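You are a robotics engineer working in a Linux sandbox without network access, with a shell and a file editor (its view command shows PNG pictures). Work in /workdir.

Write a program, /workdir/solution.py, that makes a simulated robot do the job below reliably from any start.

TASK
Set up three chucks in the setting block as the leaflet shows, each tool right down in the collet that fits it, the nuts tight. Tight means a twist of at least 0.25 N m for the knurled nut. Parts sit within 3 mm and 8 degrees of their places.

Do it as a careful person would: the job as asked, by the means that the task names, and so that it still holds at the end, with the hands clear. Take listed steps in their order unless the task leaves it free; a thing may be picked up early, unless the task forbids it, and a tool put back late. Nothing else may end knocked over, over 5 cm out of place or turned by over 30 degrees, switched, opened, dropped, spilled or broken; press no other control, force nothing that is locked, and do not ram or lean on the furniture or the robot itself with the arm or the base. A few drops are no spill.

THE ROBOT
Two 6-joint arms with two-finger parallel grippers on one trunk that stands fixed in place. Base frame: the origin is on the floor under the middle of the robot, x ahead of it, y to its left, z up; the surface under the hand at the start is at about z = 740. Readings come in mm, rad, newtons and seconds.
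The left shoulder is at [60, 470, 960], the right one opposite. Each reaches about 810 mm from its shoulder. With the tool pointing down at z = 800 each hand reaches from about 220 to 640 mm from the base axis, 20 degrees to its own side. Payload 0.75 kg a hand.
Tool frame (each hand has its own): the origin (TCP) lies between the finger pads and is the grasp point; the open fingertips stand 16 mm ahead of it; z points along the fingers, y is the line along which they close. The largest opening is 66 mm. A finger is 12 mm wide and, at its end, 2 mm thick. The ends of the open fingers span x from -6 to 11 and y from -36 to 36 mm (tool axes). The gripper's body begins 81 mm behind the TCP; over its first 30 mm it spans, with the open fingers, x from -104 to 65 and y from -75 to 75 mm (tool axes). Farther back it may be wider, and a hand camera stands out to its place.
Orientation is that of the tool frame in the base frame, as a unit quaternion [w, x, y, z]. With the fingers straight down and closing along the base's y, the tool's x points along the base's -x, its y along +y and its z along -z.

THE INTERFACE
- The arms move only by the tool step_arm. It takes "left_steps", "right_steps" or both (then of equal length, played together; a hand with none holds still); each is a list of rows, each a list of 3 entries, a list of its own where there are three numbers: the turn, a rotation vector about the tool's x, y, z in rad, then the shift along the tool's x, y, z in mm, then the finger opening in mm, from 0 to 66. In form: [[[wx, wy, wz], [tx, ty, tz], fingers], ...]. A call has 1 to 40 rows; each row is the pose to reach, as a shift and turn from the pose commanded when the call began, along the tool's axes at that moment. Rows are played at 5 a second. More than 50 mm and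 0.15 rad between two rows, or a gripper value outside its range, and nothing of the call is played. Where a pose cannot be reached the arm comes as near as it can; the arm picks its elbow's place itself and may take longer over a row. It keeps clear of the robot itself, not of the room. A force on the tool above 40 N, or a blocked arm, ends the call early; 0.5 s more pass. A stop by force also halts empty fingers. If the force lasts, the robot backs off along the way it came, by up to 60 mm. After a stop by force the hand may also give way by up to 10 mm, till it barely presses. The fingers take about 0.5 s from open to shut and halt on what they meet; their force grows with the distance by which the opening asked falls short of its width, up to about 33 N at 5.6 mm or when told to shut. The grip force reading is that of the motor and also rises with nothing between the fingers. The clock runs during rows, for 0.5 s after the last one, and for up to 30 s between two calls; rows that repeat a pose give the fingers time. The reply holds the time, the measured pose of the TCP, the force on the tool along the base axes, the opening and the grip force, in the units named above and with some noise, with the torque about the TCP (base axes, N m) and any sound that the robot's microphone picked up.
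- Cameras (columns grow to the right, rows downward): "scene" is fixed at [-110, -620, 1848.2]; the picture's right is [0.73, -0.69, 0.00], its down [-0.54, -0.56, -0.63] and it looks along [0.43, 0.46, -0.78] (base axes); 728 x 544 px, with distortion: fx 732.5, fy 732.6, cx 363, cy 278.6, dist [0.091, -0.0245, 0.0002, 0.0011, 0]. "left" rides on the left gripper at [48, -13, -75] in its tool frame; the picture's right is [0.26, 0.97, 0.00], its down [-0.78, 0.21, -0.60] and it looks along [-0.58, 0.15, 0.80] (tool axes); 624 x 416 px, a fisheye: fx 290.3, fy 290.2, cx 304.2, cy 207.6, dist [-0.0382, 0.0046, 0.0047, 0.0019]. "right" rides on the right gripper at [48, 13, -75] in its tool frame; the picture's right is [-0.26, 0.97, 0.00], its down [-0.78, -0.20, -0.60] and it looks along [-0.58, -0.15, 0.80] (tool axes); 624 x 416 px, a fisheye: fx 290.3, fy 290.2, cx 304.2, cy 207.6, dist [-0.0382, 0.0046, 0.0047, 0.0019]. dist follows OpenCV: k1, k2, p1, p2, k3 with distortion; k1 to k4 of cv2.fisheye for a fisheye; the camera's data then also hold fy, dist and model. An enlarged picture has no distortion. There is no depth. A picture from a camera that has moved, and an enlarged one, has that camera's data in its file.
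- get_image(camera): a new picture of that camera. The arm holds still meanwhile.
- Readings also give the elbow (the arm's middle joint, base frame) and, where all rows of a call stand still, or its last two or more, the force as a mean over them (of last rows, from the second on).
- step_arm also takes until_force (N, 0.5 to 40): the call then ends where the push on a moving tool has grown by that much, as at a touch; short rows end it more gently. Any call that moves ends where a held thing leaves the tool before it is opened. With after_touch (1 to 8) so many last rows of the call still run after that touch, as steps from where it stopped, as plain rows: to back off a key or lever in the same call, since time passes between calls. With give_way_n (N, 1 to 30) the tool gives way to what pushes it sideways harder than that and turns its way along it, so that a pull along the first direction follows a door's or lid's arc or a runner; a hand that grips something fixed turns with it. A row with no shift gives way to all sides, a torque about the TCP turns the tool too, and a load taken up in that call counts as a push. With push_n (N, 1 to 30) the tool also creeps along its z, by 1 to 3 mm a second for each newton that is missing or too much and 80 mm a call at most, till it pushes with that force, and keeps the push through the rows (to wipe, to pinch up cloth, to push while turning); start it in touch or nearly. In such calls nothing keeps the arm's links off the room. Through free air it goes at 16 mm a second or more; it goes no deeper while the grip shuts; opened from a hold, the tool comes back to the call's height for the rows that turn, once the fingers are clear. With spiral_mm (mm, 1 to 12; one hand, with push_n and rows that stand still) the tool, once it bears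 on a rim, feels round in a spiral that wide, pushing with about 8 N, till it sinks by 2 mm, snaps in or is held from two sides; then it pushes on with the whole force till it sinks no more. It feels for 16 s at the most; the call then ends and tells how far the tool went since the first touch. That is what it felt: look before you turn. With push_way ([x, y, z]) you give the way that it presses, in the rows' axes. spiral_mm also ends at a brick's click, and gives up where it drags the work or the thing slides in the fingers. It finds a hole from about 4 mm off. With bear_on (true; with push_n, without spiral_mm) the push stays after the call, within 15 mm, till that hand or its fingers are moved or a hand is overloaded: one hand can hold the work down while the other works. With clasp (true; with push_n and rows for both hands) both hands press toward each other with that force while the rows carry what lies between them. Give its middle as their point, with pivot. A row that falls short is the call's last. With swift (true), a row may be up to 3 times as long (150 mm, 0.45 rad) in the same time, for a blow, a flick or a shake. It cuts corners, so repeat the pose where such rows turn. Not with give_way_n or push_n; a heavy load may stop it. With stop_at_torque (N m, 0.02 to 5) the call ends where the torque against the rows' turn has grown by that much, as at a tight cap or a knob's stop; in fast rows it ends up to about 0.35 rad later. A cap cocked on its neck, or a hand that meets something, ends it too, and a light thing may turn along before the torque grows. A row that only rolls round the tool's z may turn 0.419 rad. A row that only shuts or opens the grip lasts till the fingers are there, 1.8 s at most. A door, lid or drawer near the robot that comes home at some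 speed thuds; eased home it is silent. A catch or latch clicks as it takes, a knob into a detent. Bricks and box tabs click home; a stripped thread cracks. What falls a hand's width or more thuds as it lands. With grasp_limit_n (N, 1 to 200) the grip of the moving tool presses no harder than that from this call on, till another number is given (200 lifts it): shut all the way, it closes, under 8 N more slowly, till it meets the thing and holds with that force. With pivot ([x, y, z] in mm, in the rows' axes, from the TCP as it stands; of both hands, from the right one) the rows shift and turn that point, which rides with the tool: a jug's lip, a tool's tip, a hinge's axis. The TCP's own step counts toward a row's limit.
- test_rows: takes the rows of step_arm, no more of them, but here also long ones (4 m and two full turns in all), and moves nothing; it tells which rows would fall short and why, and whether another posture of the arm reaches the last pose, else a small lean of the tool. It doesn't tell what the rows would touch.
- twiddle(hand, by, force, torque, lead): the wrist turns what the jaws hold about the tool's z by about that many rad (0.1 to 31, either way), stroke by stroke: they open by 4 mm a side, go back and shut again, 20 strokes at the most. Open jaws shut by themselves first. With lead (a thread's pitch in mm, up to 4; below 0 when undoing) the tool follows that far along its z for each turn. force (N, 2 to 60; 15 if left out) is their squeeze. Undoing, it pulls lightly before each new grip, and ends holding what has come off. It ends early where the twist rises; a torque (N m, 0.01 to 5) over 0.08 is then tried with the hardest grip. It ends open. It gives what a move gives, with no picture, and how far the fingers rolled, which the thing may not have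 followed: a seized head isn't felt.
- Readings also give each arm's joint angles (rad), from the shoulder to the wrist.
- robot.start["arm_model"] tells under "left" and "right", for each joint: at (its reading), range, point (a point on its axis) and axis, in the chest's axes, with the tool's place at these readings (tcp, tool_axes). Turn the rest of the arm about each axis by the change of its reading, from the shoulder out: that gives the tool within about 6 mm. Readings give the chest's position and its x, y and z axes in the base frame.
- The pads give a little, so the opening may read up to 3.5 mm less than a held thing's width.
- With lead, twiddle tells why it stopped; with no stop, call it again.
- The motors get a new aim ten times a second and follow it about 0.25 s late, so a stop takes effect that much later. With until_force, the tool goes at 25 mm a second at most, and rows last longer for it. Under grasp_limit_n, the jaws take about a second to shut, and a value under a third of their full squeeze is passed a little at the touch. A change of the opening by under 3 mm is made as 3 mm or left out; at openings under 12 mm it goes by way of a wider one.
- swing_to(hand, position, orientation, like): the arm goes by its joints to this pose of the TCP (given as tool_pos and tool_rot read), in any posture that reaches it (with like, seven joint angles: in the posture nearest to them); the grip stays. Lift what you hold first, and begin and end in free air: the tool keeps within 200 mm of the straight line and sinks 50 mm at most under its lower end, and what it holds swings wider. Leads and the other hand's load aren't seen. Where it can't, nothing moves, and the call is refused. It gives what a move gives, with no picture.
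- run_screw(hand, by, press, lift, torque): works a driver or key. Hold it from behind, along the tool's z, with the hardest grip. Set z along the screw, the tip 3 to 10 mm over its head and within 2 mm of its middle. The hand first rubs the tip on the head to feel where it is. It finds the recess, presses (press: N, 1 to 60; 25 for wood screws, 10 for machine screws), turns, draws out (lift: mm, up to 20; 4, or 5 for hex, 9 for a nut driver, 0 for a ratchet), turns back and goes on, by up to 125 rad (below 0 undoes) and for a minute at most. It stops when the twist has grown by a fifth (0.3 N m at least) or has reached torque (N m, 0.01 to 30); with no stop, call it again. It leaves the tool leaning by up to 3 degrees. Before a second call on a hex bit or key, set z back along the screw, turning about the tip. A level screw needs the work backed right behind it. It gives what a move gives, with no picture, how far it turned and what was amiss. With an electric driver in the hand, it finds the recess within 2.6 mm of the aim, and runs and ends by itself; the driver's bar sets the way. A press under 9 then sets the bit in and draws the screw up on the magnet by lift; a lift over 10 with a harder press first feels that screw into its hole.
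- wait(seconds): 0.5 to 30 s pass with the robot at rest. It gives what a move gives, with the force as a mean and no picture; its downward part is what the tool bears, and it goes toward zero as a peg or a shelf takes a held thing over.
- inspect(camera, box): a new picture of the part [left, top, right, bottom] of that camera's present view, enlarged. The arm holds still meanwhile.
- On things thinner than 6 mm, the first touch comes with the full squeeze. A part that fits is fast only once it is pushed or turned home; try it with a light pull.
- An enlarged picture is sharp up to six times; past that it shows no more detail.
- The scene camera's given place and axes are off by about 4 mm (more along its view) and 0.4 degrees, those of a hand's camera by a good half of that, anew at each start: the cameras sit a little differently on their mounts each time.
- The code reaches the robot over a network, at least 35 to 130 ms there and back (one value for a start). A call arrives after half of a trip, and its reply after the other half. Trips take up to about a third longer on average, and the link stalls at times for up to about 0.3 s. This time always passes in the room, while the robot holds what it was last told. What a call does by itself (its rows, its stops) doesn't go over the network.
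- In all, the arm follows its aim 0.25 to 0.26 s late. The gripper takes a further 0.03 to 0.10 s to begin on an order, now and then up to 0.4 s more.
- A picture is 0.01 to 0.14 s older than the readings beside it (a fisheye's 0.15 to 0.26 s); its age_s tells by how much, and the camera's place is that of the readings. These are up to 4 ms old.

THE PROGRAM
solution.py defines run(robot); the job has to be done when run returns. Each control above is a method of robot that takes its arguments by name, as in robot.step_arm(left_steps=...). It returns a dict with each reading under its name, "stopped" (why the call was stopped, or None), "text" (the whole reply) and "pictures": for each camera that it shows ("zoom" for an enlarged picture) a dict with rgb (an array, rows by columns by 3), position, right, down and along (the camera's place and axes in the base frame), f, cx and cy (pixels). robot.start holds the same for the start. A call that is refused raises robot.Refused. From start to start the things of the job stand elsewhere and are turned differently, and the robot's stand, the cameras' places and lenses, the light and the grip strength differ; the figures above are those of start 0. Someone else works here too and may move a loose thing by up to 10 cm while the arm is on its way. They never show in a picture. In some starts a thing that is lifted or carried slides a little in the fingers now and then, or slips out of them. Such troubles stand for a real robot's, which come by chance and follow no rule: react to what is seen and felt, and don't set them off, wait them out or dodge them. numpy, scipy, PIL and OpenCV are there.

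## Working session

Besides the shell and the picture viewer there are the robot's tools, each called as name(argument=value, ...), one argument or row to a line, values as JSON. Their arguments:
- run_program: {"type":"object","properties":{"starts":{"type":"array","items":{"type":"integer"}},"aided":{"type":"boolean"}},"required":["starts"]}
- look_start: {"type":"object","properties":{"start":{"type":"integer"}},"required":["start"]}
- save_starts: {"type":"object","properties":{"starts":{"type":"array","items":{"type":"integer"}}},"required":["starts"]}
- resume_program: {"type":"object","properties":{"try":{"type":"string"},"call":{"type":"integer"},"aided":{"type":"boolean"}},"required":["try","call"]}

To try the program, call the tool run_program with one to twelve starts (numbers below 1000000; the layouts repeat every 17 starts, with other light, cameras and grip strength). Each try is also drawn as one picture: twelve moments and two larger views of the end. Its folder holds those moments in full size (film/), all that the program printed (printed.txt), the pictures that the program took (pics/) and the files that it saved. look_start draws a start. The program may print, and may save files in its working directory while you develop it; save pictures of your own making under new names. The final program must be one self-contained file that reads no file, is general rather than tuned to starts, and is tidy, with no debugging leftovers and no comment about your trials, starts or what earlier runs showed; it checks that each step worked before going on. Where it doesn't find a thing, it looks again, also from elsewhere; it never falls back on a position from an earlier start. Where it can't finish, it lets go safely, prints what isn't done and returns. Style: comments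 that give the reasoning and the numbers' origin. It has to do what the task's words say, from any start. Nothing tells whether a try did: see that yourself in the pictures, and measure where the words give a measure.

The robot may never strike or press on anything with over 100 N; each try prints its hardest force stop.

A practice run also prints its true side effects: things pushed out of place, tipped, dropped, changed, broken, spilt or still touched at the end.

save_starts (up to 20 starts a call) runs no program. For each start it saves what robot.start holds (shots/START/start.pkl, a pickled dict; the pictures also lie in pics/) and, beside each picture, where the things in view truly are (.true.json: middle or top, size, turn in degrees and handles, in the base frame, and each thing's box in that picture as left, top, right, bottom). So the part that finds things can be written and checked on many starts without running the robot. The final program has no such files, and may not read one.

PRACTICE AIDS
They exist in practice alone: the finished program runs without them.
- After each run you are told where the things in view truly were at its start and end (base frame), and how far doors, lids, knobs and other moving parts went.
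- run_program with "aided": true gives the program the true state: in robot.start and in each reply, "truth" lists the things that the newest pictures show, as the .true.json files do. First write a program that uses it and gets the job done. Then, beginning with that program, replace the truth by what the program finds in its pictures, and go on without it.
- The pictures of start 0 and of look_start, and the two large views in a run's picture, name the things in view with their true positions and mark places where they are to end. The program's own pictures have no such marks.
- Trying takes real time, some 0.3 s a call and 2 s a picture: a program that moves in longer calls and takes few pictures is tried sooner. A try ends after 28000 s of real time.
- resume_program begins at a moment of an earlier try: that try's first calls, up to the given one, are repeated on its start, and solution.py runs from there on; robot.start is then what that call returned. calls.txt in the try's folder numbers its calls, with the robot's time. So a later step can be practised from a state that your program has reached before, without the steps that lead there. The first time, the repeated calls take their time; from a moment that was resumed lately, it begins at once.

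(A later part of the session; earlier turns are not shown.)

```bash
sub('src/c_arm.py','''self.take(self.robot.step_arm(**{self.side + "_steps": rows}, **options))''','''self.order(self.robot.step_arm, **{self.side + "_steps": rows}, **options)''')
sub('src/c_arm.py','''        self.take(self.robot.swing_to(hand=self.side, position=T[:3, 3].tolist(),
                                      orientation=[w, x, y, z], like=like.tolist()))''','''        self.order(self.robot.swing_to, hand=self.side, position=T[:3, 3].tolist(),
                   orientation=[w, x, y, z], like=like.tolist())''')
sub('src/c_arm.py','''    def joints_at(self''','''    def order(self, control, **arguments):
        try:
            self.take(control(**arguments))
        except self.robot.Refused as refusal:
            raise Trouble("the %s arm refused: %s" % (self.side, refusal)) from None

    def joints_at(self''')
sub('src/g_calibrate.py','def view_joints(arm, bench, point, count):\n    """Postures, as unlike as may be, from which the hand camera sees a point past the fingers."""','def view_joints(arm, bench, point, count, distances=(220, 270, 340)):\n    """Up to count postures, as unlike as may be, from which the hand camera sees a point past the fingers."""')
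sub('src/g_calibrate.py','np.array([-30, 0, 30]) * DEG, [220, 270, 340]))','np.array([-30, 0, 30]) * DEG, distances))')
sub('src/g_calibrate.py','''    if len(q) < count:
        raise Trouble("the %s arm has no view of the block" % arm.side)
    chosen = [int(np.argmin(length(q - q.mean(0)) + far / 100))]
    while len(chosen) < count:
        chosen.append(int(np.argmax(length(q[:, None] - q[chosen]).min(1) * 220 / far)))
''','''    chosen = [int(np.argmin(length(q - q.mean(0)) + far / 100))] if len(q) else []
    while len(chosen) < min(count, len(q)):
        chosen.append(int(np.argmax(length(q[:, None] - q[chosen]).min(1) / far)))
''')
sub('src/j_screw.py','''                if not part or not self.near(part, pose):''','''                if not part or length((part.pose - pose)[:2, 3]) > 20:''')
sub('src/j_screw.py','''    @staticmethod
    def near(part, pose):
        return part.shape in (BODY, NUT, *COLLETS, *TOOLS) and length((part.pose - pose)[:2, 3]) < 20

''','')
s=open('dev/hooks.py').read();a=s.index('JOB=[None]')
s=s[:a]+'''JOB=[None]
_print=print
def print(*a,**k):
    _print(*a,**k)
    if not k and R[0]:say('PRINT',*a)
_init=Job.__init__
def _init2(s,r):_init(s,r);JOB[0]=s
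Job.__init__=_init2
_run=run
def tr(*names):
    T=R[0].truth
    if not T:return
    T=T['things'] if isinstance(T,dict) else T
    return [(t['name'][:9],t['centre'],t['yaw'],t.get('tilt')) for t in T if any(n in t['name'] for n in names)]
def run(robot):
    R[0]=robot=Counted(robot)
    try:
        if 'main' in globals():
            JOB[0]=job=restore(CP) if CP else Job(robot);main(job)
        else:_run(robot)
    except Exception:say(traceback.format_exc())
    finally:pickle.dump(dict(log=LOG,pics=PICS),open('log.pkl','wb'));say('real',time.time()-_T0)
'''
open('dev/hooks.py','w').write(s)
EOF
cat > /tmp/t24.py <<'EOF'
import sys;sys.path.insert(0,'dev')
from P import *
# offline: in-hand search, bores, false seats
class Eye:
    def take(s,*a):return s.p
class A:
    held_pose=property(lambda s:s.pose@s.held.in_hand)
for d in sys.argv[1:]:
  for r,p in pics(d,lambda r:r['cam']!='scene' and r['n']>52):
    W=Workplace.__new__(Workplace);W.bench=Bench(r['T']);h=r['held']
    if h is not None:
        a=A();a.eye=Eye();a.eye.p=p;a.pose=r['tool'];a.held=h;h.in_hand=inverse(a.pose)@h.pose;h.yaw_known=True;msg=[]
        import S;S.say=lambda *x:msg.append(x);S.sketch=lambda *x:0
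        t0=time.time();W.look_in_hand(a);m=msg[0]
        if np.abs(m[1]).max()>1.5 or m[2]<.6*m[3]:print(d[-11:],r['n'],h.shape.name,*m[1:],'%.1fs'%(time.time()-t0))
    else:
        for c in r['T']:
            if c.shape in COLLETS and length((c.middle-r['tool'][:3,3])[:2])<15 and c.pose[2,3]<750 and r['tool'][2,3]>795:
                c.pose=best_fit([p],[c],seek(p,[c],[np.eye(4)],grid(10,.7),.5),doubts(2,2,2,.006,.006),(1.5,1,.7,.5,.4)).poses[0]
                print('   bore',c.shape.bore,round(bore_of(p,c),2),round(unit(p.eye-c.middle)[2],2))
EOF
(python3 /tmp/t24.py runs/025_start24 runs/029_start21 > /tmp/o0 2>&1 & python3 /tmp/t24.py runs/025_start21 runs/029_start30 > /tmp/o1 2>&1; wait); cat /tmp/o0 /tmp/o1
```

```text
025_start24 62 chuck body [ 0.52 -0.02  3.08 -0.    1.9  -0.  ] 63 111 0.2s
025_start24 67 chuck body [ 2.59  0.05  2.96 -0.02  0.04  0.04] 88 109 0.2s
025_start24 105 chuck body [  0.57   0.1  -11.36   0.    12.25   0.03] 42 81 0.1s
025_start24 110 chuck body [-1.61  0.07 -1.15  0.07 -0.9   0.1 ] 76 99 0.1s
025_start24 132 chuck body [ 1.51  0.05  2.35  0.05 -0.12  0.01] 92 103 0.2s
   bore 5 5.4 0.75
025_start24 198 small collet [ 0.02 -0.04 -0.1  -0.    0.11  0.  ] 39 75 0.2s
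025_start24 203 small collet [ 0.19  0.02  0.14  0.    0.03 -0.  ] 40 74 0.2s
   bore 6.5 6.15 0.6
025_start24 227 medium collet [ 1.43 -0.09  1.16  0.01  3.56 -0.01] 56 64 0.2s
   bore 8 7.65 0.8
025_start24 252 large collet [-6.15  0.02  2.93 -0.   -6.18  0.  ] 47 76 0.2s
025_start24 280 edge finder [-2.13  0.01  3.78 -0.    1.95  0.  ] 9 13 0.1s
025_start24 286 edge finder [-1.54 -0.09 -1.86  0.01 -1.93 -0.01] 33 34 0.1s
025_start24 317 reamer [38.69  0.19 11.59 -0.02 17.73  0.01] 32 40 0.1s
025_start24 367 test bar [-6.76  0.    2.09  0.   -5.84 -0.  ] 9 13 0.1s
025_start24 372 test bar [ 0.48  0.06  0.02 -0.01  0.21  0.01] 11 34 0.1s
029_start21 64 chuck body [ 0.73  0.05  3.95 -0.03  1.63 -0.06] 78 103 0.2s
   bore 5 4.9 0.81
029_start21 102 small collet [ 9.6   0.07 -8.11 -0.   22.11 -0.  ] 36 70 0.1s
029_start21 108 small collet [-0.36 -0.06  0.19  0.   -0.25 -0.  ] 33 72 0.1s
029_start21 134 edge finder [-5.81  0.07 -3.01 -0.   -8.01  0.  ] 12 20 0.1s
025_start21 62 chuck body [ 0.11  0.09 -4.26  0.02 -6.38  0.06] 53 102 0.2s
025_start21 67 chuck body [ 3.72 -0.2  -4.71 -0.05 -1.99 -0.15] 48 93 0.2s
025_start21 142 chuck body [-24.16  -0.01   7.07   0.01 -23.58   0.01] 46 87 0.1s
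   bore 5 4.9 0.81
025_start21 171 small collet [-18.38   0.02   4.06  -0.01 -29.74   0.  ] 49 71 0.1s
   bore 6.5 6.4 0.78
025_start21 197 medium collet [-16.78  -0.01  -1.56  -0.   -32.23   0.  ] 41 64 0.1s
   bore 8 7.9 0.81
025_start21 222 large collet [-18.16  -0.01  -1.99  -0.   -31.84   0.  ] 48 65 0.2s
025_start21 281 reamer [ 4.37  0.03 -4.68 -0.    5.78  0.  ] 15 15 0.1s
025_start21 286 reamer [18.06 -0.23 29.44  0.01 -1.85 -0.  ] 11 23 0.1s
025_start21 308 test bar [ 3.16 -0.04 -2.46  0.    4.07 -0.  ] 12 16 0.1s
025_start21 313 test bar [-4.37 -0.03  0.72  0.01 -5.42 -0.  ] 34 38 0.1s
025_start21 336 knurled nut [-1.92 -0.09  2.24  0.   -0.64 -0.  ] 37 47 0.1s
029_start30 67 chuck body [ 5.82  0.06  2.98 -0.03  5.88 -0.03] 21 89 0.2s
   bore 8 7.65 0.76
029_start30 92 large collet [-0.16  0.01 -0.17 -0.   -0.22  0.  ] 36 69 0.1s
029_start30 97 large collet [-6.08  0.01  4.79  0.   -2.05 -0.  ] 35 68 0.1s
029_start30 147 knurled nut [-4.25 -0.01  5.52  0.   -1.99 -0.  ] 25 47 0.1s
029_start30 170 knurled nut [ 0.5  -0.02  0.1  -0.    3.75  0.  ] 23 24 0.1s
```

```bash
cd /workdir; wc -l src/*; cat dev/build.py; cat dev/hooks.py
```

```text
  102 src/a_base.py
  265 src/b_shapes.py
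  287 src/c_arm.py
  295 src/d_sight.py
  208 src/e_survey.py
  125 src/f_plan.py
   87 src/g_calibrate.py
  218 src/h_job.py
  238 src/i_work.py
  169 src/j_screw.py
 1994 total
import sys,glob,base64,zlib
def build(extra=None,cp=None,out='/workdir/solution.py',dev=True):
    s=''.join(open(f).read() for f in sorted(glob.glob('/workdir/src/*.py')))
    if dev:s+='\n\n'+open('/workdir/dev/hooks.py').read()
    if cp:s+='\nCP=zlib.decompress(base64.b64decode(%r))\n'%base64.b64encode(zlib.compress(open(cp,'rb').read()))
    elif dev:s+='\nCP=None\n'
    for e in extra or ():s+='\n\n'+open(e).read()
    open(out,'w').write(s.rstrip()+'\n');compile(s,'solution.py','exec')
if __name__=='__main__':
    a=sys.argv[1:]
    if a and a[0]=='final':build(dev=False)
    else:build([x for x in a if x.endswith('.py')],([x for x in a if x.endswith('.pkl')]+[None])[0])
# ---- dev hooks
import pickle, time, io, base64, zlib, traceback
np.set_printoptions(precision=2,suppress=True,linewidth=200)
_OUT=[None];_T0=time.time()
class Counted:
    def __init__(s,r,n=0):s._r=r;s.n=n;s.start=r.start;s.Refused=r.Refused;s.clock=0;s.truth=r.start.get('truth')
    def __getattr__(s,k):
        f=getattr(s._r,k)
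        def g(**kw):
            s.n+=1;x=f(**kw);s.clock=x.get('clock',s.clock);s.truth=x.get('truth',s.truth);return x
        return g
R=[None]
def say(*a):
    if _OUT[0] is None:_OUT[0]=open('out.txt','w')
    print('[%d %.0f]'%(R[0].n,R[0].clock) if R[0] else '',*a,file=_OUT[0],flush=True)
def _consts():
    d={s.name:s for s in [BODY,NUT,BLOCK,TOOL_BLOCK,CHUCK_BLOCK]+COLLETS+TOOLS};return d
class _P(pickle.Pickler):
    def persistent_id(s,o):
        if isinstance(o,Counted):return 'robot'
        if isinstance(o,(Lathe,Slab)) and _consts().get(o.name) is o:return o.name
        if isinstance(o,np.ndarray) and o.size>100000:return 'big'
        if isinstance(o,type) and globals().get(o.__name__) is o and o.__module__==Arm.__module__:return 'cls:'+o.__name__
        return None
    def reducer_override(s,o):
        if type(o).__module__==Arm.__module__ and not isinstance(o,type) and hasattr(o,'__dict__') and not callable(o):
            return object.__new__,(type(o),),o.__dict__
        return NotImplemented
class _U(pickle.Unpickler):
    def persistent_load(s,k):
        return R[0] if k=='robot' else None if k=='big' else globals()[k[4:]] if k.startswith('cls:') else _consts()[k]
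def checkpoint(job,name):
    b=io.BytesIO();_P(b).dump((R[0].n if R[0] else 0,job));open('cp_%s.pkl'%name,'wb').write(b.getvalue());say('checkpoint',name)
def restore(data):
    n,job=_U(io.BytesIO(data)).load()
    if R[0]:R[0].n=n
    return job
def sketch(pic,fits,name,s=1):
    im=cv2.resize((255*(pic.rgb/255.)**.8).astype(np.uint8),None,fx=s,fy=s,interpolation=cv2.INTER_CUBIC)
    for f in fits:
        if not f.seen:continue
        E=apply(f.move@inverse(f.last_move),f.edges[0])
        for u,g in zip(pic.project(E),f.found):
            if np.abs(u).max()<3000:cv2.polylines(im,[(((u[1:4]+.5)*s-.5)*16).astype(np.int32)],False,(0,255,0) if g else (255,0,0),1,cv2.LINE_AA,4)
    cv2.imwrite('s%03d_%s.jpg'%(R[0].n if R[0] else 0,name),im[...,::-1])
_imp=Fit.improve
def _improve(s,*a):
    s.last_move=s.move;return _imp(s,*a)
Fit.improve=_improve
LOG=[];PICS=[]
_play=Arm.play
def _play2(s,aims,opening=None,**o):
    r0=s.read.copy()
    try:return _play(s,aims,opening,**o)
    finally:_log(s,r0,aims)
def _log(s,r0,aims):
    x=s.reply['stopped']
    if x or s.reply.get('sound'):say('!!',x,s.reply.get('sound'))
    LOG.append(dict(n=R[0].n,t=R[0].clock,side=s.side,aim=s.aim.copy(),read=s.read.copy(),r0=r0,dir=s.direction.copy(),F=np.array(s.reply[s.side+'_wrist_force']),T=np.array(s.reply[s.side+'_ft_torque']),sq=s.squeeze,gap=s.gap,w=s.held.shape.weight if s.held else 0,stop=x,err=s.error.copy(),rows=len(aims),lag=s.expected_lag(s.read,s.direction),tag=TAG[0]))
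TAG=['']
Arm.play=_play2
_dev=Camera.develop
def _dev2(s,data):
    p=_dev(s,data)
    if R[0]:
        J=JOB[0];th=[(t.shape.name,t.pose if t.in_hand is None else [a for a in J.arms if a.held is t][0].pose@t.in_hand,t.in_hand is not None) for t in J.bench.things] if J and hasattr(J,'bench') else []
        PICS.append(dict(n=R[0].n,cam=s.name,pose=p.pose.copy(),tool=s.arm.pose if s.arm else None,gap=s.arm.gap if s.arm else 0,things=th,key=(round(data['cx'],1),round(data['cy'],1),int(data['rgb'][::16,::16].sum())),tag=TAG[0]))
    return p
Camera.develop=_dev2
JOB=[None]
_print=print
def print(*a,**k):
    _print(*a,**k)
    if not k and R[0]:say('PRINT',*a)
_init=Job.__init__
def _init2(s,r):_init(s,r);JOB[0]=s
Job.__init__=_init2
_run=run
def tr(*names):
    T=R[0].truth
    if not T:return
    T=T['things'] if isinstance(T,dict) else T
    return [(t['name'][:9],t['centre'],t['yaw'],t.get('tilt')) for t in T if any(n in t['name'] for n in names)]
def run(robot):
    R[0]=robot=Counted(robot)
    try:
        if 'main' in globals():
            JOB[0]=job=restore(CP) if CP else Job(robot);main(job)
        else:_run(robot)
    except Exception:say(traceback.format_exc())
    finally:pickle.dump(dict(log=LOG,pics=PICS),open('log.pkl','wb'));say('real',time.time()-_T0)
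```

```bash
cd /workdir; cat src/a_base.py src/b_shapes.py src/c_arm.py
```

```text
"""Set up three collet chucks in the setting block, as the leaflet shows.

The order is the leaflet's: the bodies into the sockets T1 to T3, the collets
(small, medium, large), the tools (edge finder, reamer, test bar), then the
nuts over the tools, screwed tight.

Lengths are in mm, angles in rad, poses are 4 x 4 matrices in the base frame.
"""
from collections import namedtuple
from itertools import islice, permutations

import cv2
import numpy as np
from scipy.optimize import least_squares
from scipy.spatial.transform import Rotation

DEG = np.pi / 180
TABLE = 740.0
UP = np.array([0.0, 0.0, 1.0])


class Trouble(Exception):
    """A step did not work; the message says which."""


# ------------------------------------------------------------------ geometry

def length(v):
    return np.linalg.norm(v, axis=-1)


def unit(v):
    return v / (length(v)[..., None] + 1e-12)


def wrapped(angle, period=2 * np.pi):
    return (angle + period / 2) % period - period / 2


def spin(axis, angle):
    """Rotation matrices about x, y or z (axis 0, 1, 2), for any array of angles."""
    angle = np.asarray(angle, float)
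    i, j = (axis + 1) % 3, (axis + 2) % 3
    R = np.zeros(angle.shape + (3, 3))
    R[..., axis, axis] = 1
    R[..., i, i] = R[..., j, j] = np.cos(angle)
    R[..., j, i] = np.sin(angle)
    R[..., i, j] = -np.sin(angle)
    return R


def turn(vector):
    return cv2.Rodrigues(np.array(vector, float))[0]


def turn_of(R):
    return Rotation.from_matrix(R).as_rotvec()


def frame(R=np.eye(3), p=(0, 0, 0)):
    R, p = np.asarray(R, float), np.asarray(p, float)
    T = np.zeros(np.broadcast_shapes(R.shape[:-2], p.shape[:-1]) + (4, 4))
    T[..., :3, :3], T[..., :3, 3], T[..., 3, 3] = R, p, 1
    return T


def inverse(T):
    back = np.swapaxes(T[..., :3, :3], -1, -2)
    return frame(back, -(back @ T[..., :3, 3:])[..., 0])


def apply(T, points):
    return np.asarray(points, float) @ T[:3, :3].T + T[:3, 3]


def shifted(T, by):
    return frame(T[..., :3, :3], T[..., :3, 3] + by)


def motion(x, about):
    """The rigid motion that turns by x[3:6] about a point and shifts by x[:3]."""
    R = turn(x[3:6])
    return frame(R, about + x[:3] - R @ about)


def standing(x, y, z=TABLE, yaw=0.0):
    return frame(spin(2, yaw), (x, y, z))


def yaw_of(T):
    return np.arctan2(T[1, 0], T[0, 0])


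def lean_of(T):
    return np.arccos(np.clip(T[2, 2], -1, 1))


def hand_axes(heading, tilt):
    """Fingers raised by tilt from straight down toward heading; they close level."""
    return spin(2, heading) @ spin(1, -np.asarray(tilt)) @ np.diag([-1.0, 1.0, -1.0])


# -------------------------------------------------------------------- shapes
# Sizes were read off enlarged pictures of the parts. An edge is handled as a
# short run of 5 points; shapes give the edges that an eye would see of them.

def straight_edges(a, b, step):
    a, b = np.array(a, float), np.array(b, float)
    n = max(1, int(round(length(b - a) / step)))
    return (a + (np.arange(5 * n)[:, None] + 0.5) / (5 * n) * (b - a)).reshape(n, 5, 3)


def round_edges(radius, z, n, first=0.0, last=2 * np.pi):
    a = first + (last - first) * (np.arange(5 * n) + 0.5) / (5 * n)
    return np.stack([radius * np.cos(a), radius * np.sin(a), z + 0 * a], -1).reshape(n, 5, 3)


def flatted_edges(radius, flat, z):
    """The outline of a round shank with two flats across x."""
    a = np.arccos(flat / radius)
    half = 0.9 * radius * np.sin(a)
    side = np.concatenate([straight_edges((flat, -half, z), (flat, half, z), half / 2),
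                           round_edges(radius, z, 8, a + 0.04, np.pi - a - 0.04)])
    return np.concatenate([side, side * [-1, -1, 1]])


def box_distance(P, low, high):
    d = np.maximum(np.array(low) - P, P - np.array(high))
    return length(np.maximum(d, 0)) + np.minimum(d.max(-1), 0)


class Lathe:
    """A turned part: its foot is at z = 0 and its axis is z.

    profile: the closed section (radius, z). rings: (radius, z) of edges that show.
    flanks: (radius, z, radius, z) of cones whose outlines show.
    domes: (radius, z of the centre, own radius) of rounded upper shoulders; with an
    own radius below 0, of a bore's rounded mouth.
    lean: of its axis when it lies on the bench, as follows from the profile.
    """

    GRAIN = 4

    def __init__(self, name, weight, lean, profile, rings, flanks, domes=()):
        self.name, self.weight = name, weight
        self.rings, self.flanks, self.domes = rings, flanks, domes
        self.profile = np.array(profile, float)
        self.radius, self.height = self.profile.max(0)
        lowest = (self.profile @ [-np.sin(lean), np.cos(lean)]).min()
        self.lying = frame(spin(1, lean), (-self.height / 2 * np.sin(lean), 0, -lowest))
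        size = (int((self.height + 8) * self.GRAIN), int((self.radius + 4) * self.GRAIN))
        solid = np.zeros(size, np.uint8)
        corners = np.round((self.profile + [0, 4]) * self.GRAIN * 16).astype(np.int32)
        cv2.fillPoly(solid, [corners], 1, shift=4)
        self.field = (cv2.distanceTransform(1 - solid, cv2.DIST_L2, 5)
                      - cv2.distanceTransform(solid, cv2.DIST_L2, 5)) / self.GRAIN
        self.points = np.concatenate([
            round_edges(r, z, 3).reshape(-1, 3)
            for r0, z0, r1, z1 in flanks
            for r, z in np.linspace((r0, z0), (r1, z1), 2 + int(abs(z1 - z0) / 8))])

    def distance(self, P):
        row, column = (P[..., 2] + 4) * self.GRAIN, np.hypot(P[..., 0], P[..., 1]) * self.GRAIN
        i = np.clip(row, 0, self.field.shape[0] - 1)
        j = np.minimum(column, self.field.shape[1] - 1)
        beyond = np.hypot(row - i, column - j) / self.GRAIN
        return self.field[np.rint(i).astype(int), np.rint(j).astype(int)] + beyond

    def edges(self, eye):
        found = [round_edges(r, z, int(10 + r * 0.7)) for r, z in self.rings]
        away, bearing = np.hypot(eye[0], eye[1]), np.arctan2(eye[1], eye[0])
        for r0, z0, r1, z1 in self.flanks:
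            cosine = (r0 + (r1 - r0) / (z1 - z0) * (eye[2] - z0)) / (away + 1e-9)
            if abs(cosine) < 0.97:
                for a in bearing + np.arccos(cosine) * np.array([-1, 1]):
                    c, s = np.cos(a), np.sin(a)
                    found.append(straight_edges((r0 * c, r0 * s, z0), (r1 * c, r1 * s, z1), 4))
        for r, z, size in self.domes:
            core = round_edges(r, z, int(14 + r))
            outward = unit(core * [1, 1, 0]) * np.sign(size)
            slope = np.arctan(((core - eye) * outward).sum(-1) / (eye[2] - z + 1e-9))[..., None]
            # Where a mouth faces the eye, its edge is where the dark of the bore begins.
            slope = np.maximum(slope, 0) if size < 0 else slope
            found.append((core + abs(size) * (np.cos(slope) * outward + np.sin(slope) * UP))[slope[:, 2, 0] > -0.1])
        return np.concatenate(found)


class Body(Lathe):
    """The chuck body: a turned part whose shank has two flats."""

    SHANK, FLAT, SHANK_LENGTH = 12.5, 10.4, 32.0

    def __init__(self):
        super().__init__(
            "chuck body", 2.9, 74 * DEG,
            [(0, 0), (11.7, 0), (12.5, 0.8), (12.5, 32), (21, 32), (21, 40), (19, 42), (21, 44),
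             (21, 52), (18.8, 52), (18.8, 66), (15.7, 66), (12, 38), (0, 38)],
            [(21, 32.1), (21, 40), (21, 44), (21, 51.6), (18.8, 65.4), (15.7, 65.2)],
            [(21, 33, 21, 39), (21, 45, 21, 51), (18.8, 53, 18.8, 65)])
        shank = [flatted_edges(self.SHANK, self.FLAT, z)[:, 2] for z in (0, 8, 16, 24)]
        self.points = np.concatenate([self.points] + shank)

    def distance(self, P):
        cut = np.minimum(np.abs(P[..., 0]) - self.FLAT, self.SHANK_LENGTH - P[..., 2])
        return np.maximum(super().distance(P), cut)

    def edges(self, eye):
        foot = flatted_edges(self.SHANK, self.FLAT, 1.1)
        rim = round_edges(self.SHANK, 0, 36).reshape(-1, 3)
        rim[:, 0] = rim[:, 0].clip(-self.FLAT, self.FLAT)
        sight = rim[:, :2] - eye[:2]
        across = (sight[:, 0] * eye[1] - sight[:, 1] * eye[0]) / length(sight)
        # The corners of the flats tell the yaw best.
        corners = np.array([self.FLAT, np.sqrt(self.SHANK ** 2 - self.FLAT ** 2), 0]) * [[1, 1, 1], [1, -1, 1]]
        feet = list(rim[[across.argmin(), across.argmax()]])
        feet += [c for c in np.vstack([corners, -corners]) if min(length(c - f) for f in feet[:2]) > 1]
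        outline = [straight_edges(f + 2 * UP, f + 30 * UP, 4) for f in feet]
        return np.concatenate([super().edges(eye), foot] + outline)


class Slab:
    """A block with its foot at z = 0, its long side along y and a row of round holes."""

    weight = 0.0

    def __init__(self, name, width, span, height, holes=()):
        self.name, self.height, self.holes = name, height, holes
        self.half = np.array([width, span]) / 2
        self.radius = length(self.half)

    def distance(self, P):
        return box_distance(P, np.r_[-self.half, 0], np.r_[self.half, self.height])

    def outline(self, z):
        corners = np.c_[self.half * [[-1, -1], [1, -1], [1, 1], [-1, 1]], [z] * 4]
        return np.concatenate([straight_edges(a + (b - a) * 0.02, b - (b - a) * 0.02, length(b - a) ** 0.6 / 2)
                               for a, b in zip(corners, np.roll(corners, -1, 0))])

    def edges(self, eye):
        return np.concatenate([self.outline(self.height)]
                              + [round_edges(r, self.height, 14) + [0, y, 0] for y, r in self.holes])


class SettingBlock(Slab):
    """The bolted block: three flatted sockets, T1 at +y, on a flange."""

    SOCKETS = (75.0, 0.0, -75.0)
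    RADIUS, FLAT, CHAMFER = 12.7, 10.6, 0.5

    def __init__(self):
        super().__init__("setting block", 56, 216, 40)

    def distance(self, P):
        y = P[..., 1] - np.clip(np.rint(P[..., 1] / 75), -1, 1) * 75
        socket = np.minimum(self.RADIUS - np.hypot(P[..., 0], y), self.FLAT - np.abs(P[..., 0]))
        # The flange is 8 thick; its bolts' heads stand 5 more above it.
        return np.minimum(np.maximum(super().distance(P), socket),
                          np.maximum(box_distance(P, (-46, -112, 0), (46, 112, 13)), socket))

    def edges(self, eye):
        found = [self.outline(self.height)]
        for y in self.SOCKETS:
            inner = flatted_edges(self.RADIUS, self.FLAT, self.height - self.CHAMFER) + [0, y, 0]
            outer = flatted_edges(self.RADIUS + self.CHAMFER, self.FLAT + self.CHAMFER, self.height) + [0, y, 0]
            # Where the chamfer faces the eye, the dark of the hole begins at its inner edge.
            normal = np.cross(outer[:, 2] - inner[:, 2], inner[:, -1] - inner[:, 0])
            faces = (normal * (eye - inner[:, 2])).sum(1) > 0
            found.append(np.where(faces[:, None, None], inner, outer))
        return np.concatenate(found)


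class Collet(Lathe):
    def __init__(self, name, bore):
        super().__init__(
            name, 1.1, 81 * DEG,
            [(bore, 0), (11.5, 0), (15.3, 26), (14, 27), (16, 29.5), (16, 34), (12.5, 34),
             (12.5, 38.5), (11, 40), (bore + 1, 40), (bore, 39)],
            [(11.5, 0.4), (15.4, 25.7), (16, 29.3), (16, 33.5)],
            [(11.7, 1, 15.2, 25), (16, 30, 16, 33)], [(10.6, 37.8, 2), (bore + 1, 39, -1)])
        self.bore = bore


BODY = Body()
COLLETS = [Collet("small collet", 5), Collet("medium collet", 6.5), Collet("large collet", 8)]
TOOLS = [
    Lathe("edge finder", 0.5, 88.5 * DEG,
          [(0, 0), (4.2, 0), (5, 0.8), (5, 57), (6.5, 58), (6.5, 78), (3, 78), (3, 88), (0, 88)],
          [(4.9, 0.6), (6.5, 62.2), (6.5, 72.2), (6.4, 77.8), (2.9, 87.8)],
          [(5, 2, 5, 56), (6.5, 59, 6.5, 77), (3, 79, 3, 87)]),
    Lathe("reamer", 0.9, 89.5 * DEG,
          [(0, 0), (5.7, 0), (6.5, 0.8), (6.5, 56), (7, 57), (7, 96), (0, 96)],
          [(6.4, 0.6), (6, 95.8)], [(6.5, 2, 6.5, 55), (6.7, 58, 6.7, 95)]),
    Lathe("test bar", 1.5, 88 * DEG,
          [(0, 0), (7.2, 0), (8, 0.8), (8, 57), (10, 58), (10, 82), (8, 84), (0, 84)],
          [(7.9, 0.6)], [(8, 2, 8, 56), (10, 59, 10, 81)], [(8, 81.8, 2)])]
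NUT = Lathe("knurled nut", 1.4, 90 * DEG,
            [(19.3, 0), (25, 0), (25, 18), (24, 18), (23.5, 21), (21, 23.5), (14.5, 24), (14.2, 20), (19.3, 18)],
            [(24.6, 0.3), (14.4, 23.7)], [(24.8, 1, 24.8, 17)], [(19.4, 19.2, 4.6)])
BLOCK = SettingBlock()
TOOL_BLOCK = Slab("tool block", 48, 160, 34)
CHUCK_BLOCK = Slab("chuck block", 60, 200, 30, [(-66, 13.5), (0, 13.5), (66, 13.5)])


class Thing:
    """A shape at a pose. While it is held, in_hand is its pose in the tool frame and home
    where it was taken from. A lost thing may be anywhere."""

    def __init__(self, shape, pose):
        self.shape, self.pose = shape, pose
        self.in_hand = self.home = None
        self.yaw_known = self.lost = False

    @property
    def middle(self):
        return apply(self.pose, (0, 0, self.shape.height / 2))

    @property
    def points(self):
        return apply(self.pose, self.shape.points)

    @property
    def upright(self):
        return lean_of(self.pose) < 30 * DEG

    def distance(self, P):
        return self.shape.distance((P - self.pose[:3, 3]) @ self.pose[:3, :3])


class Gripper:
    """The hand's shape at an opening, in the tool frame (measured on pictures of it)."""

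    # A finger along z: its span in x, and its thickness outward from the pad.
    FINGER_Z = [-72, -62, -47, -32, 0, 16]
    FINGER = [[-22, -25, -28, -22, -8, -3], [22, 27, 33, 23, 13, 9], [25, 25, 25, 24, 9, 2.5]]
    # Rails, motor, wrist, a second camera's case, the hand camera with its stalk.
    BOXES = [((-22, -75, -100), (22, 75, -72)), ((-25, -22, -135), (25, 22, -100)),
             ((-32, -32, -235), (32, 32, -135)), ((-110, -25, -140), (-22, 25, -95)),
             ((22, -24, -95), (67, 24, -69))]
    height, radius = 0.0, 250.0

    def __init__(self, opening):
        self.opening = opening

    def distance(self, P):
        """Roughly, and of the fingers alone: enough to tell what they hide."""
        low, high, thick = (np.interp(P[..., 2], self.FINGER_Z, v) for v in self.FINGER)
        out = np.abs(P[..., 1]) - self.opening / 2
        return np.maximum.reduce([low - P[..., 0], P[..., 0] - high, -out, out - thick, P[..., 2] - 16]) - 1.2

    def finger_points(self):
        found = []
        for z in np.r_[16:-10:-4.0, -12:-73:-7.5]:
            low, high, thick = (np.interp(z, self.FINGER_Z, v) for v in self.FINGER)
            for x in np.linspace(low, high, 3 + int((high - low) / 12)):
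                found += [(x, side * (self.opening / 2 + y), z) for y in (0, thick) for side in (-1, 1)]
        return np.array(found)

    @classmethod
    def case_points(cls):
        found = []
        for low, high in cls.BOXES:
            axes = [np.linspace(a, b, 2 + int((b - a) / 11)) for a, b in zip(low, high)]
            grid = np.stack(np.meshgrid(*axes), -1).reshape(-1, 3)
            found.append(grid[box_distance(grid, low, high) > -0.1])
        return np.concatenate(found)


# ----------------------------------------------------------------------- arm

# Link lengths and shoulders, worked out from robot.start["arm_model"].
UPPER_ARM, FOREARM, HAND = 305.85, 300.0, 199.8
UPPER_ARM_BEND = np.arctan2(300, 59.55)
SHOULDER = {"left": np.array([60.0, 470.0, 960.0]), "right": np.array([60.0, -470.0, 960.0])}
# The left arm counts some joints the other way round; the third reading is a dummy.
JOINT_SIGN = {"left": np.array([-1, 1, 1, -1, 1, -1]), "right": np.ones(6)}
FLANGE_TO_TOOL = np.array([[0.0, 0, 1], [0, 1, 0], [-1, 0, 0]])
# The joints' ranges, less room for offsets and sag. The elbow (straight at
# 0.2) and the wrist's pitch (straight at 0) also stay off their singular places.
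JOINT_LOW = np.array([-2.9, -1.7, 0.45, -2.9, 0.25, -2.9])
JOINT_HIGH = np.array([2.9, 1.17, 2.95, 2.9, 2.08, 2.9])
WIDE_OPEN = 66.0


def forward(side, q):
    """The tool's pose for joint angles q (any array of them)."""
    q = np.asarray(q, float)
    upper, fore = UPPER_ARM_BEND - q[..., 1], np.pi / 2 - q[..., 1] - q[..., 2]
    out = UPPER_ARM * np.cos(upper) + FOREARM * np.cos(fore)
    high = UPPER_ARM * np.sin(upper) + FOREARM * np.sin(fore)
    wrist = SHOULDER[side] + np.stack([out * np.cos(q[..., 0]), out * np.sin(q[..., 0]), high], -1)
    R = (spin(2, q[..., 0]) @ spin(1, -fore) @ spin(0, q[..., 3]) @ spin(1, q[..., 4])
         @ spin(0, q[..., 5]) @ FLANGE_TO_TOOL)
    return frame(R, wrist + HAND * R[..., :, 2])


def backward(side, T):
    """Joint angles (elbow up) for tool poses; out of reach, the elbow comes out straight."""
    R = T[..., :3, :3]
    w = T[..., :3, 3] - HAND * R[..., :, 2] - SHOULDER[side]
    d = length(w)
    waist, slope = np.arctan2(w[..., 1], w[..., 0]), np.arcsin(w[..., 2] / d)
    square = UPPER_ARM ** 2 - FOREARM ** 2
    upper = slope + np.arccos(np.clip((d * d + square) / (2 * UPPER_ARM * d), -1, 1))
    fore = slope - np.arccos(np.clip((d * d - square) / (2 * FOREARM * d), -1, 1))
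    M = np.swapaxes(spin(2, waist) @ spin(1, -fore), -1, -2) @ R @ FLANGE_TO_TOOL.T
    shoulder = UPPER_ARM_BEND - upper
    return np.stack([waist, shoulder, np.pi / 2 - shoulder - fore,
                     np.arctan2(M[..., 1, 0], -M[..., 2, 0]),
                     np.arccos(np.clip(M[..., 0, 0], -1, 1)),
                     np.arctan2(M[..., 0, 1], M[..., 0, 2])], -1)


def joint_room(q):
    """How far the tightest joint is inside its working range (below 0: outside)."""
    return np.minimum(q - JOINT_LOW, JOINT_HIGH - q).min(-1)


def difference(A, B):
    """Shift and turn (base axes) that lead from pose B to pose A."""
    return np.r_[A[:3, 3] - B[:3, 3], turn_of(A[:3, :3] @ B[:3, :3].T)]


def jacobian(side, q, point=(0, 0, 0)):
    """How a point given in the tool frame moves and turns with each joint."""
    T = forward(side, q + np.vstack([np.zeros(6), 1e-5 * np.eye(6)])) @ frame(p=point)
    D = T[1:, :3, :3] @ T[0, :3, :3].T
    return np.vstack([(T[1:, :3, 3] - T[0, :3, 3]).T, D[:, 2, 1], D[:, 0, 2], D[:, 1, 0]]) / 1e-5


def stated_camera(data):
    u, _, v = np.linalg.svd(np.array([data["right"], data["down"], data["along"]], float).T)
    return frame(u @ v, data["position"])


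class Arm:
    """One arm, steered by its joints.

    The readings differ from the truth by a fixed offset in each joint and by the
    camera's seat (self.error, found by calibrate). The joints also come to rest
    off their aim, by sag and by friction that trails the last movement. That lag
    is learned from every free move and added to the aim beforehand.
    """

    # Lag of each joint in mrad, per unit of: constant, own weight's lever (m), load's
    # moment (N m), direction, direction times moment. From the readings at rest.
    LAG = np.array([[0, 0, 25, -5, 0], [-3, 48, 7, -11, -2], [0, 32, 6, -6, -1],
                    [0, 9, 40, -4, 0], [0, 10, 22, -3, 0], [0, 0, 40, -5, 0]]) * 1e-3
    LAG_DOUBT = np.array([[1, 0, 0, 1, 0], [4, 8, 2, 3, 1], [4, 10, 2, 3, 1],
                          [2, 5, 10, 2, 0], [2, 5, 5, 2, 0], [2, 0, 0, 2, 0]]) * 1e-3
    LAG_SCATTER = np.array([1.2, 3, 5, 3, 4.5, 3]) * 1e-3

    def __init__(self, robot, side):
        self.robot, self.side = robot, side
        self.error = np.zeros(12)
        self.lag = self.LAG.copy()
        self.lag_doubt = np.array([np.diag(d ** 2) for d in self.LAG_DOUBT])
        self.direction = np.zeros(6)
        self.opening = WIDE_OPEN
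        self.held = None
        self.aim_known = True
        self.take(robot.start)
        self.aim = self.read - self.expected_lag(self.read, self.direction)
        self.seat = inverse(forward(side, self.read)) @ stated_camera(robot.start["pictures"][side])
        self.eye = Camera(robot, self)

    def take(self, reply):
        """Keep a reply's readings. Pose and joints are each rounded; together they are finer."""
        side = self.side
        w, x, y, z = reply[side + "_tool_rot"]
        pose = frame(Rotation.from_quat([x, y, z, w]).as_matrix(), reply[side + "_tool_pos"])
        joints = np.array(reply[side + "_joint angles"])[[0, 1, 3, 4, 5, 6]] * JOINT_SIGN[side]
        self.read = self.joints_at(pose, joints, turn_doubt=6e-4, joint_doubt=6e-4)
        self.gap = reply[side + "_finger_gap"]
        self.squeeze = reply[side + "_finger_force"]
        self.reply = reply

    def order(self, control, **arguments):
        try:
            self.take(control(**arguments))
        except self.robot.Refused as refusal:
            raise Trouble("the %s arm refused: %s" % (self.side, refusal)) from None

    def joints_at(self, pose, guess, turn_doubt, joint_doubt):
        weight = 1 / np.repeat([0.06, turn_doubt], 3)
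        J = jacobian(self.side, guess) * weight[:, None]
        miss = difference(pose, forward(self.side, guess)) * weight
        return guess + np.linalg.solve(J.T @ J + np.eye(6) / joint_doubt ** 2, J.T @ miss)

    @property
    def joints(self):
        return self.read + self.error[:6]

    @property
    def pose(self):
        return forward(self.side, self.joints)

    def links(self):
        """Points along the arm, from the shoulder to the fingertips."""
        wrist, tips = apply(self.pose, [(0, 0, -HAND), (0, 0, 16)])
        corners = [SHOULDER[self.side], self.reply[self.side + "_elbow"], wrist, tips]
        return np.concatenate([np.linspace(a, b, 10) for a, b in zip(corners, corners[1:])])

    def camera(self, read, error=None):
        error = self.error if error is None else error
        return forward(self.side, read + error[:6]) @ self.seat @ motion(error[6:], np.zeros(3))

    def lag_terms(self, q, direction, push=0.0):
        """Pushing down on something acts on the joints like a load that pulls up."""
        at = self.held.in_hand[:3, 3] if self.held else np.zeros(3)
        weight = self.held.shape.weight if self.held else 0.0
        lever = -jacobian(self.side, q, (0, 0, -HAND))[2] / 1000
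        load = -jacobian(self.side, q, at)[2] / 1000
        lever[3:] = load[3:]
        return np.stack([np.ones(6), lever, (weight - push) * load, direction, direction * weight * np.abs(load)], 1)

    def expected_lag(self, q, direction, push=0.0):
        return (self.lag * self.lag_terms(q, direction, push)).sum(1)

    def learn_lag(self, moved):
        terms = self.lag_terms(self.read, self.direction)
        for j in np.flatnonzero(moved):
            P, h = self.lag_doubt[j], terms[j]
            spread = h @ P @ h + self.LAG_SCATTER[j] ** 2
            surprise = self.read[j] - self.aim[j] - self.lag[j] @ h
            if surprise ** 2 < 16 * spread:
                self.lag[j] += P @ h / spread * surprise
                P -= np.outer(P @ h, P @ h) / spread
                P[[0, 3], [0, 3]] += (self.LAG_SCATTER[j] * np.array([0.15, 0.07])) ** 2

    def play(self, aims, opening=None, **options):
        """Send joint aims as rows. Tells whether they ended at a torque stop; other stops are trouble."""
        if opening is not None:
            self.opening = float(np.clip(opening, 0, WIDE_OPEN))
        aims = self.within_row_limits(aims)
        for first in range(0, len(aims), 40):
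            part = aims[first:first + 40]
            steps = inverse(forward(self.side, self.aim)) @ forward(self.side, part)
            rows = [[turn_of(T[:3, :3]).tolist(), T[:3, 3].tolist(), self.opening] for T in steps]
            self.order(self.robot.step_arm, **{self.side + "_steps": rows}, **options)
            self.aim = part[-1]
            if self.check_reply():
                return True
        return False

    def check_reply(self):
        stopped, part = self.reply["stopped"], self.held
        # The thinnest place of any part is 6 mm, and the pads give by up to 3.5.
        slipped = part is not None and self.gap < 2.5
        if slipped:
            part.pose, part.in_hand, part.lost, self.held = self.held_pose, None, True, None
        if stopped:
            self.direction, self.aim_known = np.zeros(6), False
            self.aim = self.read - self.expected_lag(self.read, self.direction)
        if slipped:
            raise Trouble("the %s slipped out of the fingers" % part.shape.name)
        if stopped and "torque" not in stopped:
            raise Trouble("the %s arm %s" % (self.side, stopped))
        return bool(stopped)

    def within_row_limits(self, aims):
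        rows, last = [], self.aim
        for aim in aims:
            step = difference(forward(self.side, aim), forward(self.side, last))
            n = 1 + int(max(length(step[:3]) / 45, length(step[3:]) / 0.135))
            rows += [last + (aim - last) * (k + 1) / n for k in range(n)]
            last = aim
        return np.array(rows)

    def follow(self, path, opening=None, free=True, rest=1, push=0.0, **options):
        """Go through true joint angles, one a row, and rest for some rows at the last."""
        aims, last, travel = [], self.joints, np.zeros(6)
        for q in path:
            # A joint counts as reversed once it has to go back by 1.5 mrad.
            moves = np.abs(q - last) > 1.5e-3
            way = np.where(moves, np.sign(q - last), self.direction)
            travel = np.where(way == self.direction, travel, 0) + np.where(moves, np.abs(q - last), 0)
            self.direction, last = way, np.where(moves, q, last)
            aims.append(q - self.error[:6] - self.expected_lag(q, way, push))
        stopped = self.play(aims + aims[-1:] * rest, opening, **options)
        if free and self.aim_known:
            self.learn_lag(travel > 3e-3)
        return stopped

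    def swing(self, q):
        """Go to true joint angles by swing_to, which also makes the aim known again."""
        self.direction = np.sign(q - self.joints)
        aim = q - self.error[:6] - self.expected_lag(q, self.direction)
        T = forward(self.side, aim)
        x, y, z, w = Rotation.from_matrix(T[:3, :3]).as_quat()
        like = np.insert(aim * JOINT_SIGN[self.side], 2, 0.0)
        self.order(self.robot.swing_to, hand=self.side, position=T[:3, 3].tolist(),
                   orientation=[w, x, y, z], like=like.tolist())
        self.aim, self.aim_known = aim, True
        self.check_reply()

    def grip(self, opening, rows=2, **options):
        return self.play([self.aim] * rows, opening, **options)

    def relax(self):
        """Aim at where the arm is, so that it leans on nothing."""
        self.direction = np.zeros(6)
        self.follow([self.joints], free=False)

    @property
    def held_pose(self):
        return self.pose @ self.held.in_hand

    def holding_at(self, pose):
        """The tool pose that puts the held part at a pose."""
        return pose @ inverse(self.held.in_hand)

    def line(self, goal, start=None, step=4.0):
        """Joint angles along a straight line of the tool."""
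        start = self.pose if start is None else start
        way = difference(goal, start)
        n = 1 + int(max(length(way[:3]) / step, length(way[3:]) / (step / 250)))
        poses = [motion(way * (k + 1) / n, start[:3, 3]) @ start for k in range(n)]
        return backward(self.side, np.array(poses))

    def glide(self, path, speed=150.0, **options):
        """Follow a path of joint angles at a speed (mm/s), easing in and out."""
        path = np.vstack([self.joints, path])
        T = forward(self.side, path)
        # A joint's turn counts like a shift at the hand's length.
        steps = np.maximum(length(np.diff(T[:, :3, 3], axis=0)),
                           np.abs(np.diff(path, axis=0)).max(1) * HAND) + 1e-9
        along = np.r_[0, np.cumsum(steps)]
        n = 2 + int(along[-1] / (speed / 5))
        rates = np.minimum(np.minimum(np.arange(n) + 1, np.arange(n)[::-1] + 0.4), 2.5)
        marks = np.cumsum(rates) / rates.sum() * along[-1]
        return self.follow(np.stack([np.interp(marks, along, q) for q in path.T], 1), **options)

    def reach(self, goal, within):
        """Glide to a pose in a straight line. One miss may be chance; one that recurs is aimed off."""
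        off = np.zeros(3)
        for attempt in range(6):
            self.glide(self.line(shifted(goal, off)), speed=60)
            miss = goal[:3, 3] - self.pose[:3, 3]
            say("  reach", miss)
            if length(miss) < within * (1 + attempt / 6):
                return
            if length(miss) > 14:
                break
            off += 0.6 * miss * (attempt > 0)
        raise Trouble("the %s hand is held up %.0f mm short" % (self.side, length(miss)))

    def rise(self, height, speed=80.0):
        """Straight up, as far as the joints allow; they have some room beyond their working range."""
        path = self.line(shifted(self.pose, height * UP))
        path = path[np.minimum.accumulate(joint_room(path)) > -0.15]
        if len(path):
            self.glide(path, speed)
```

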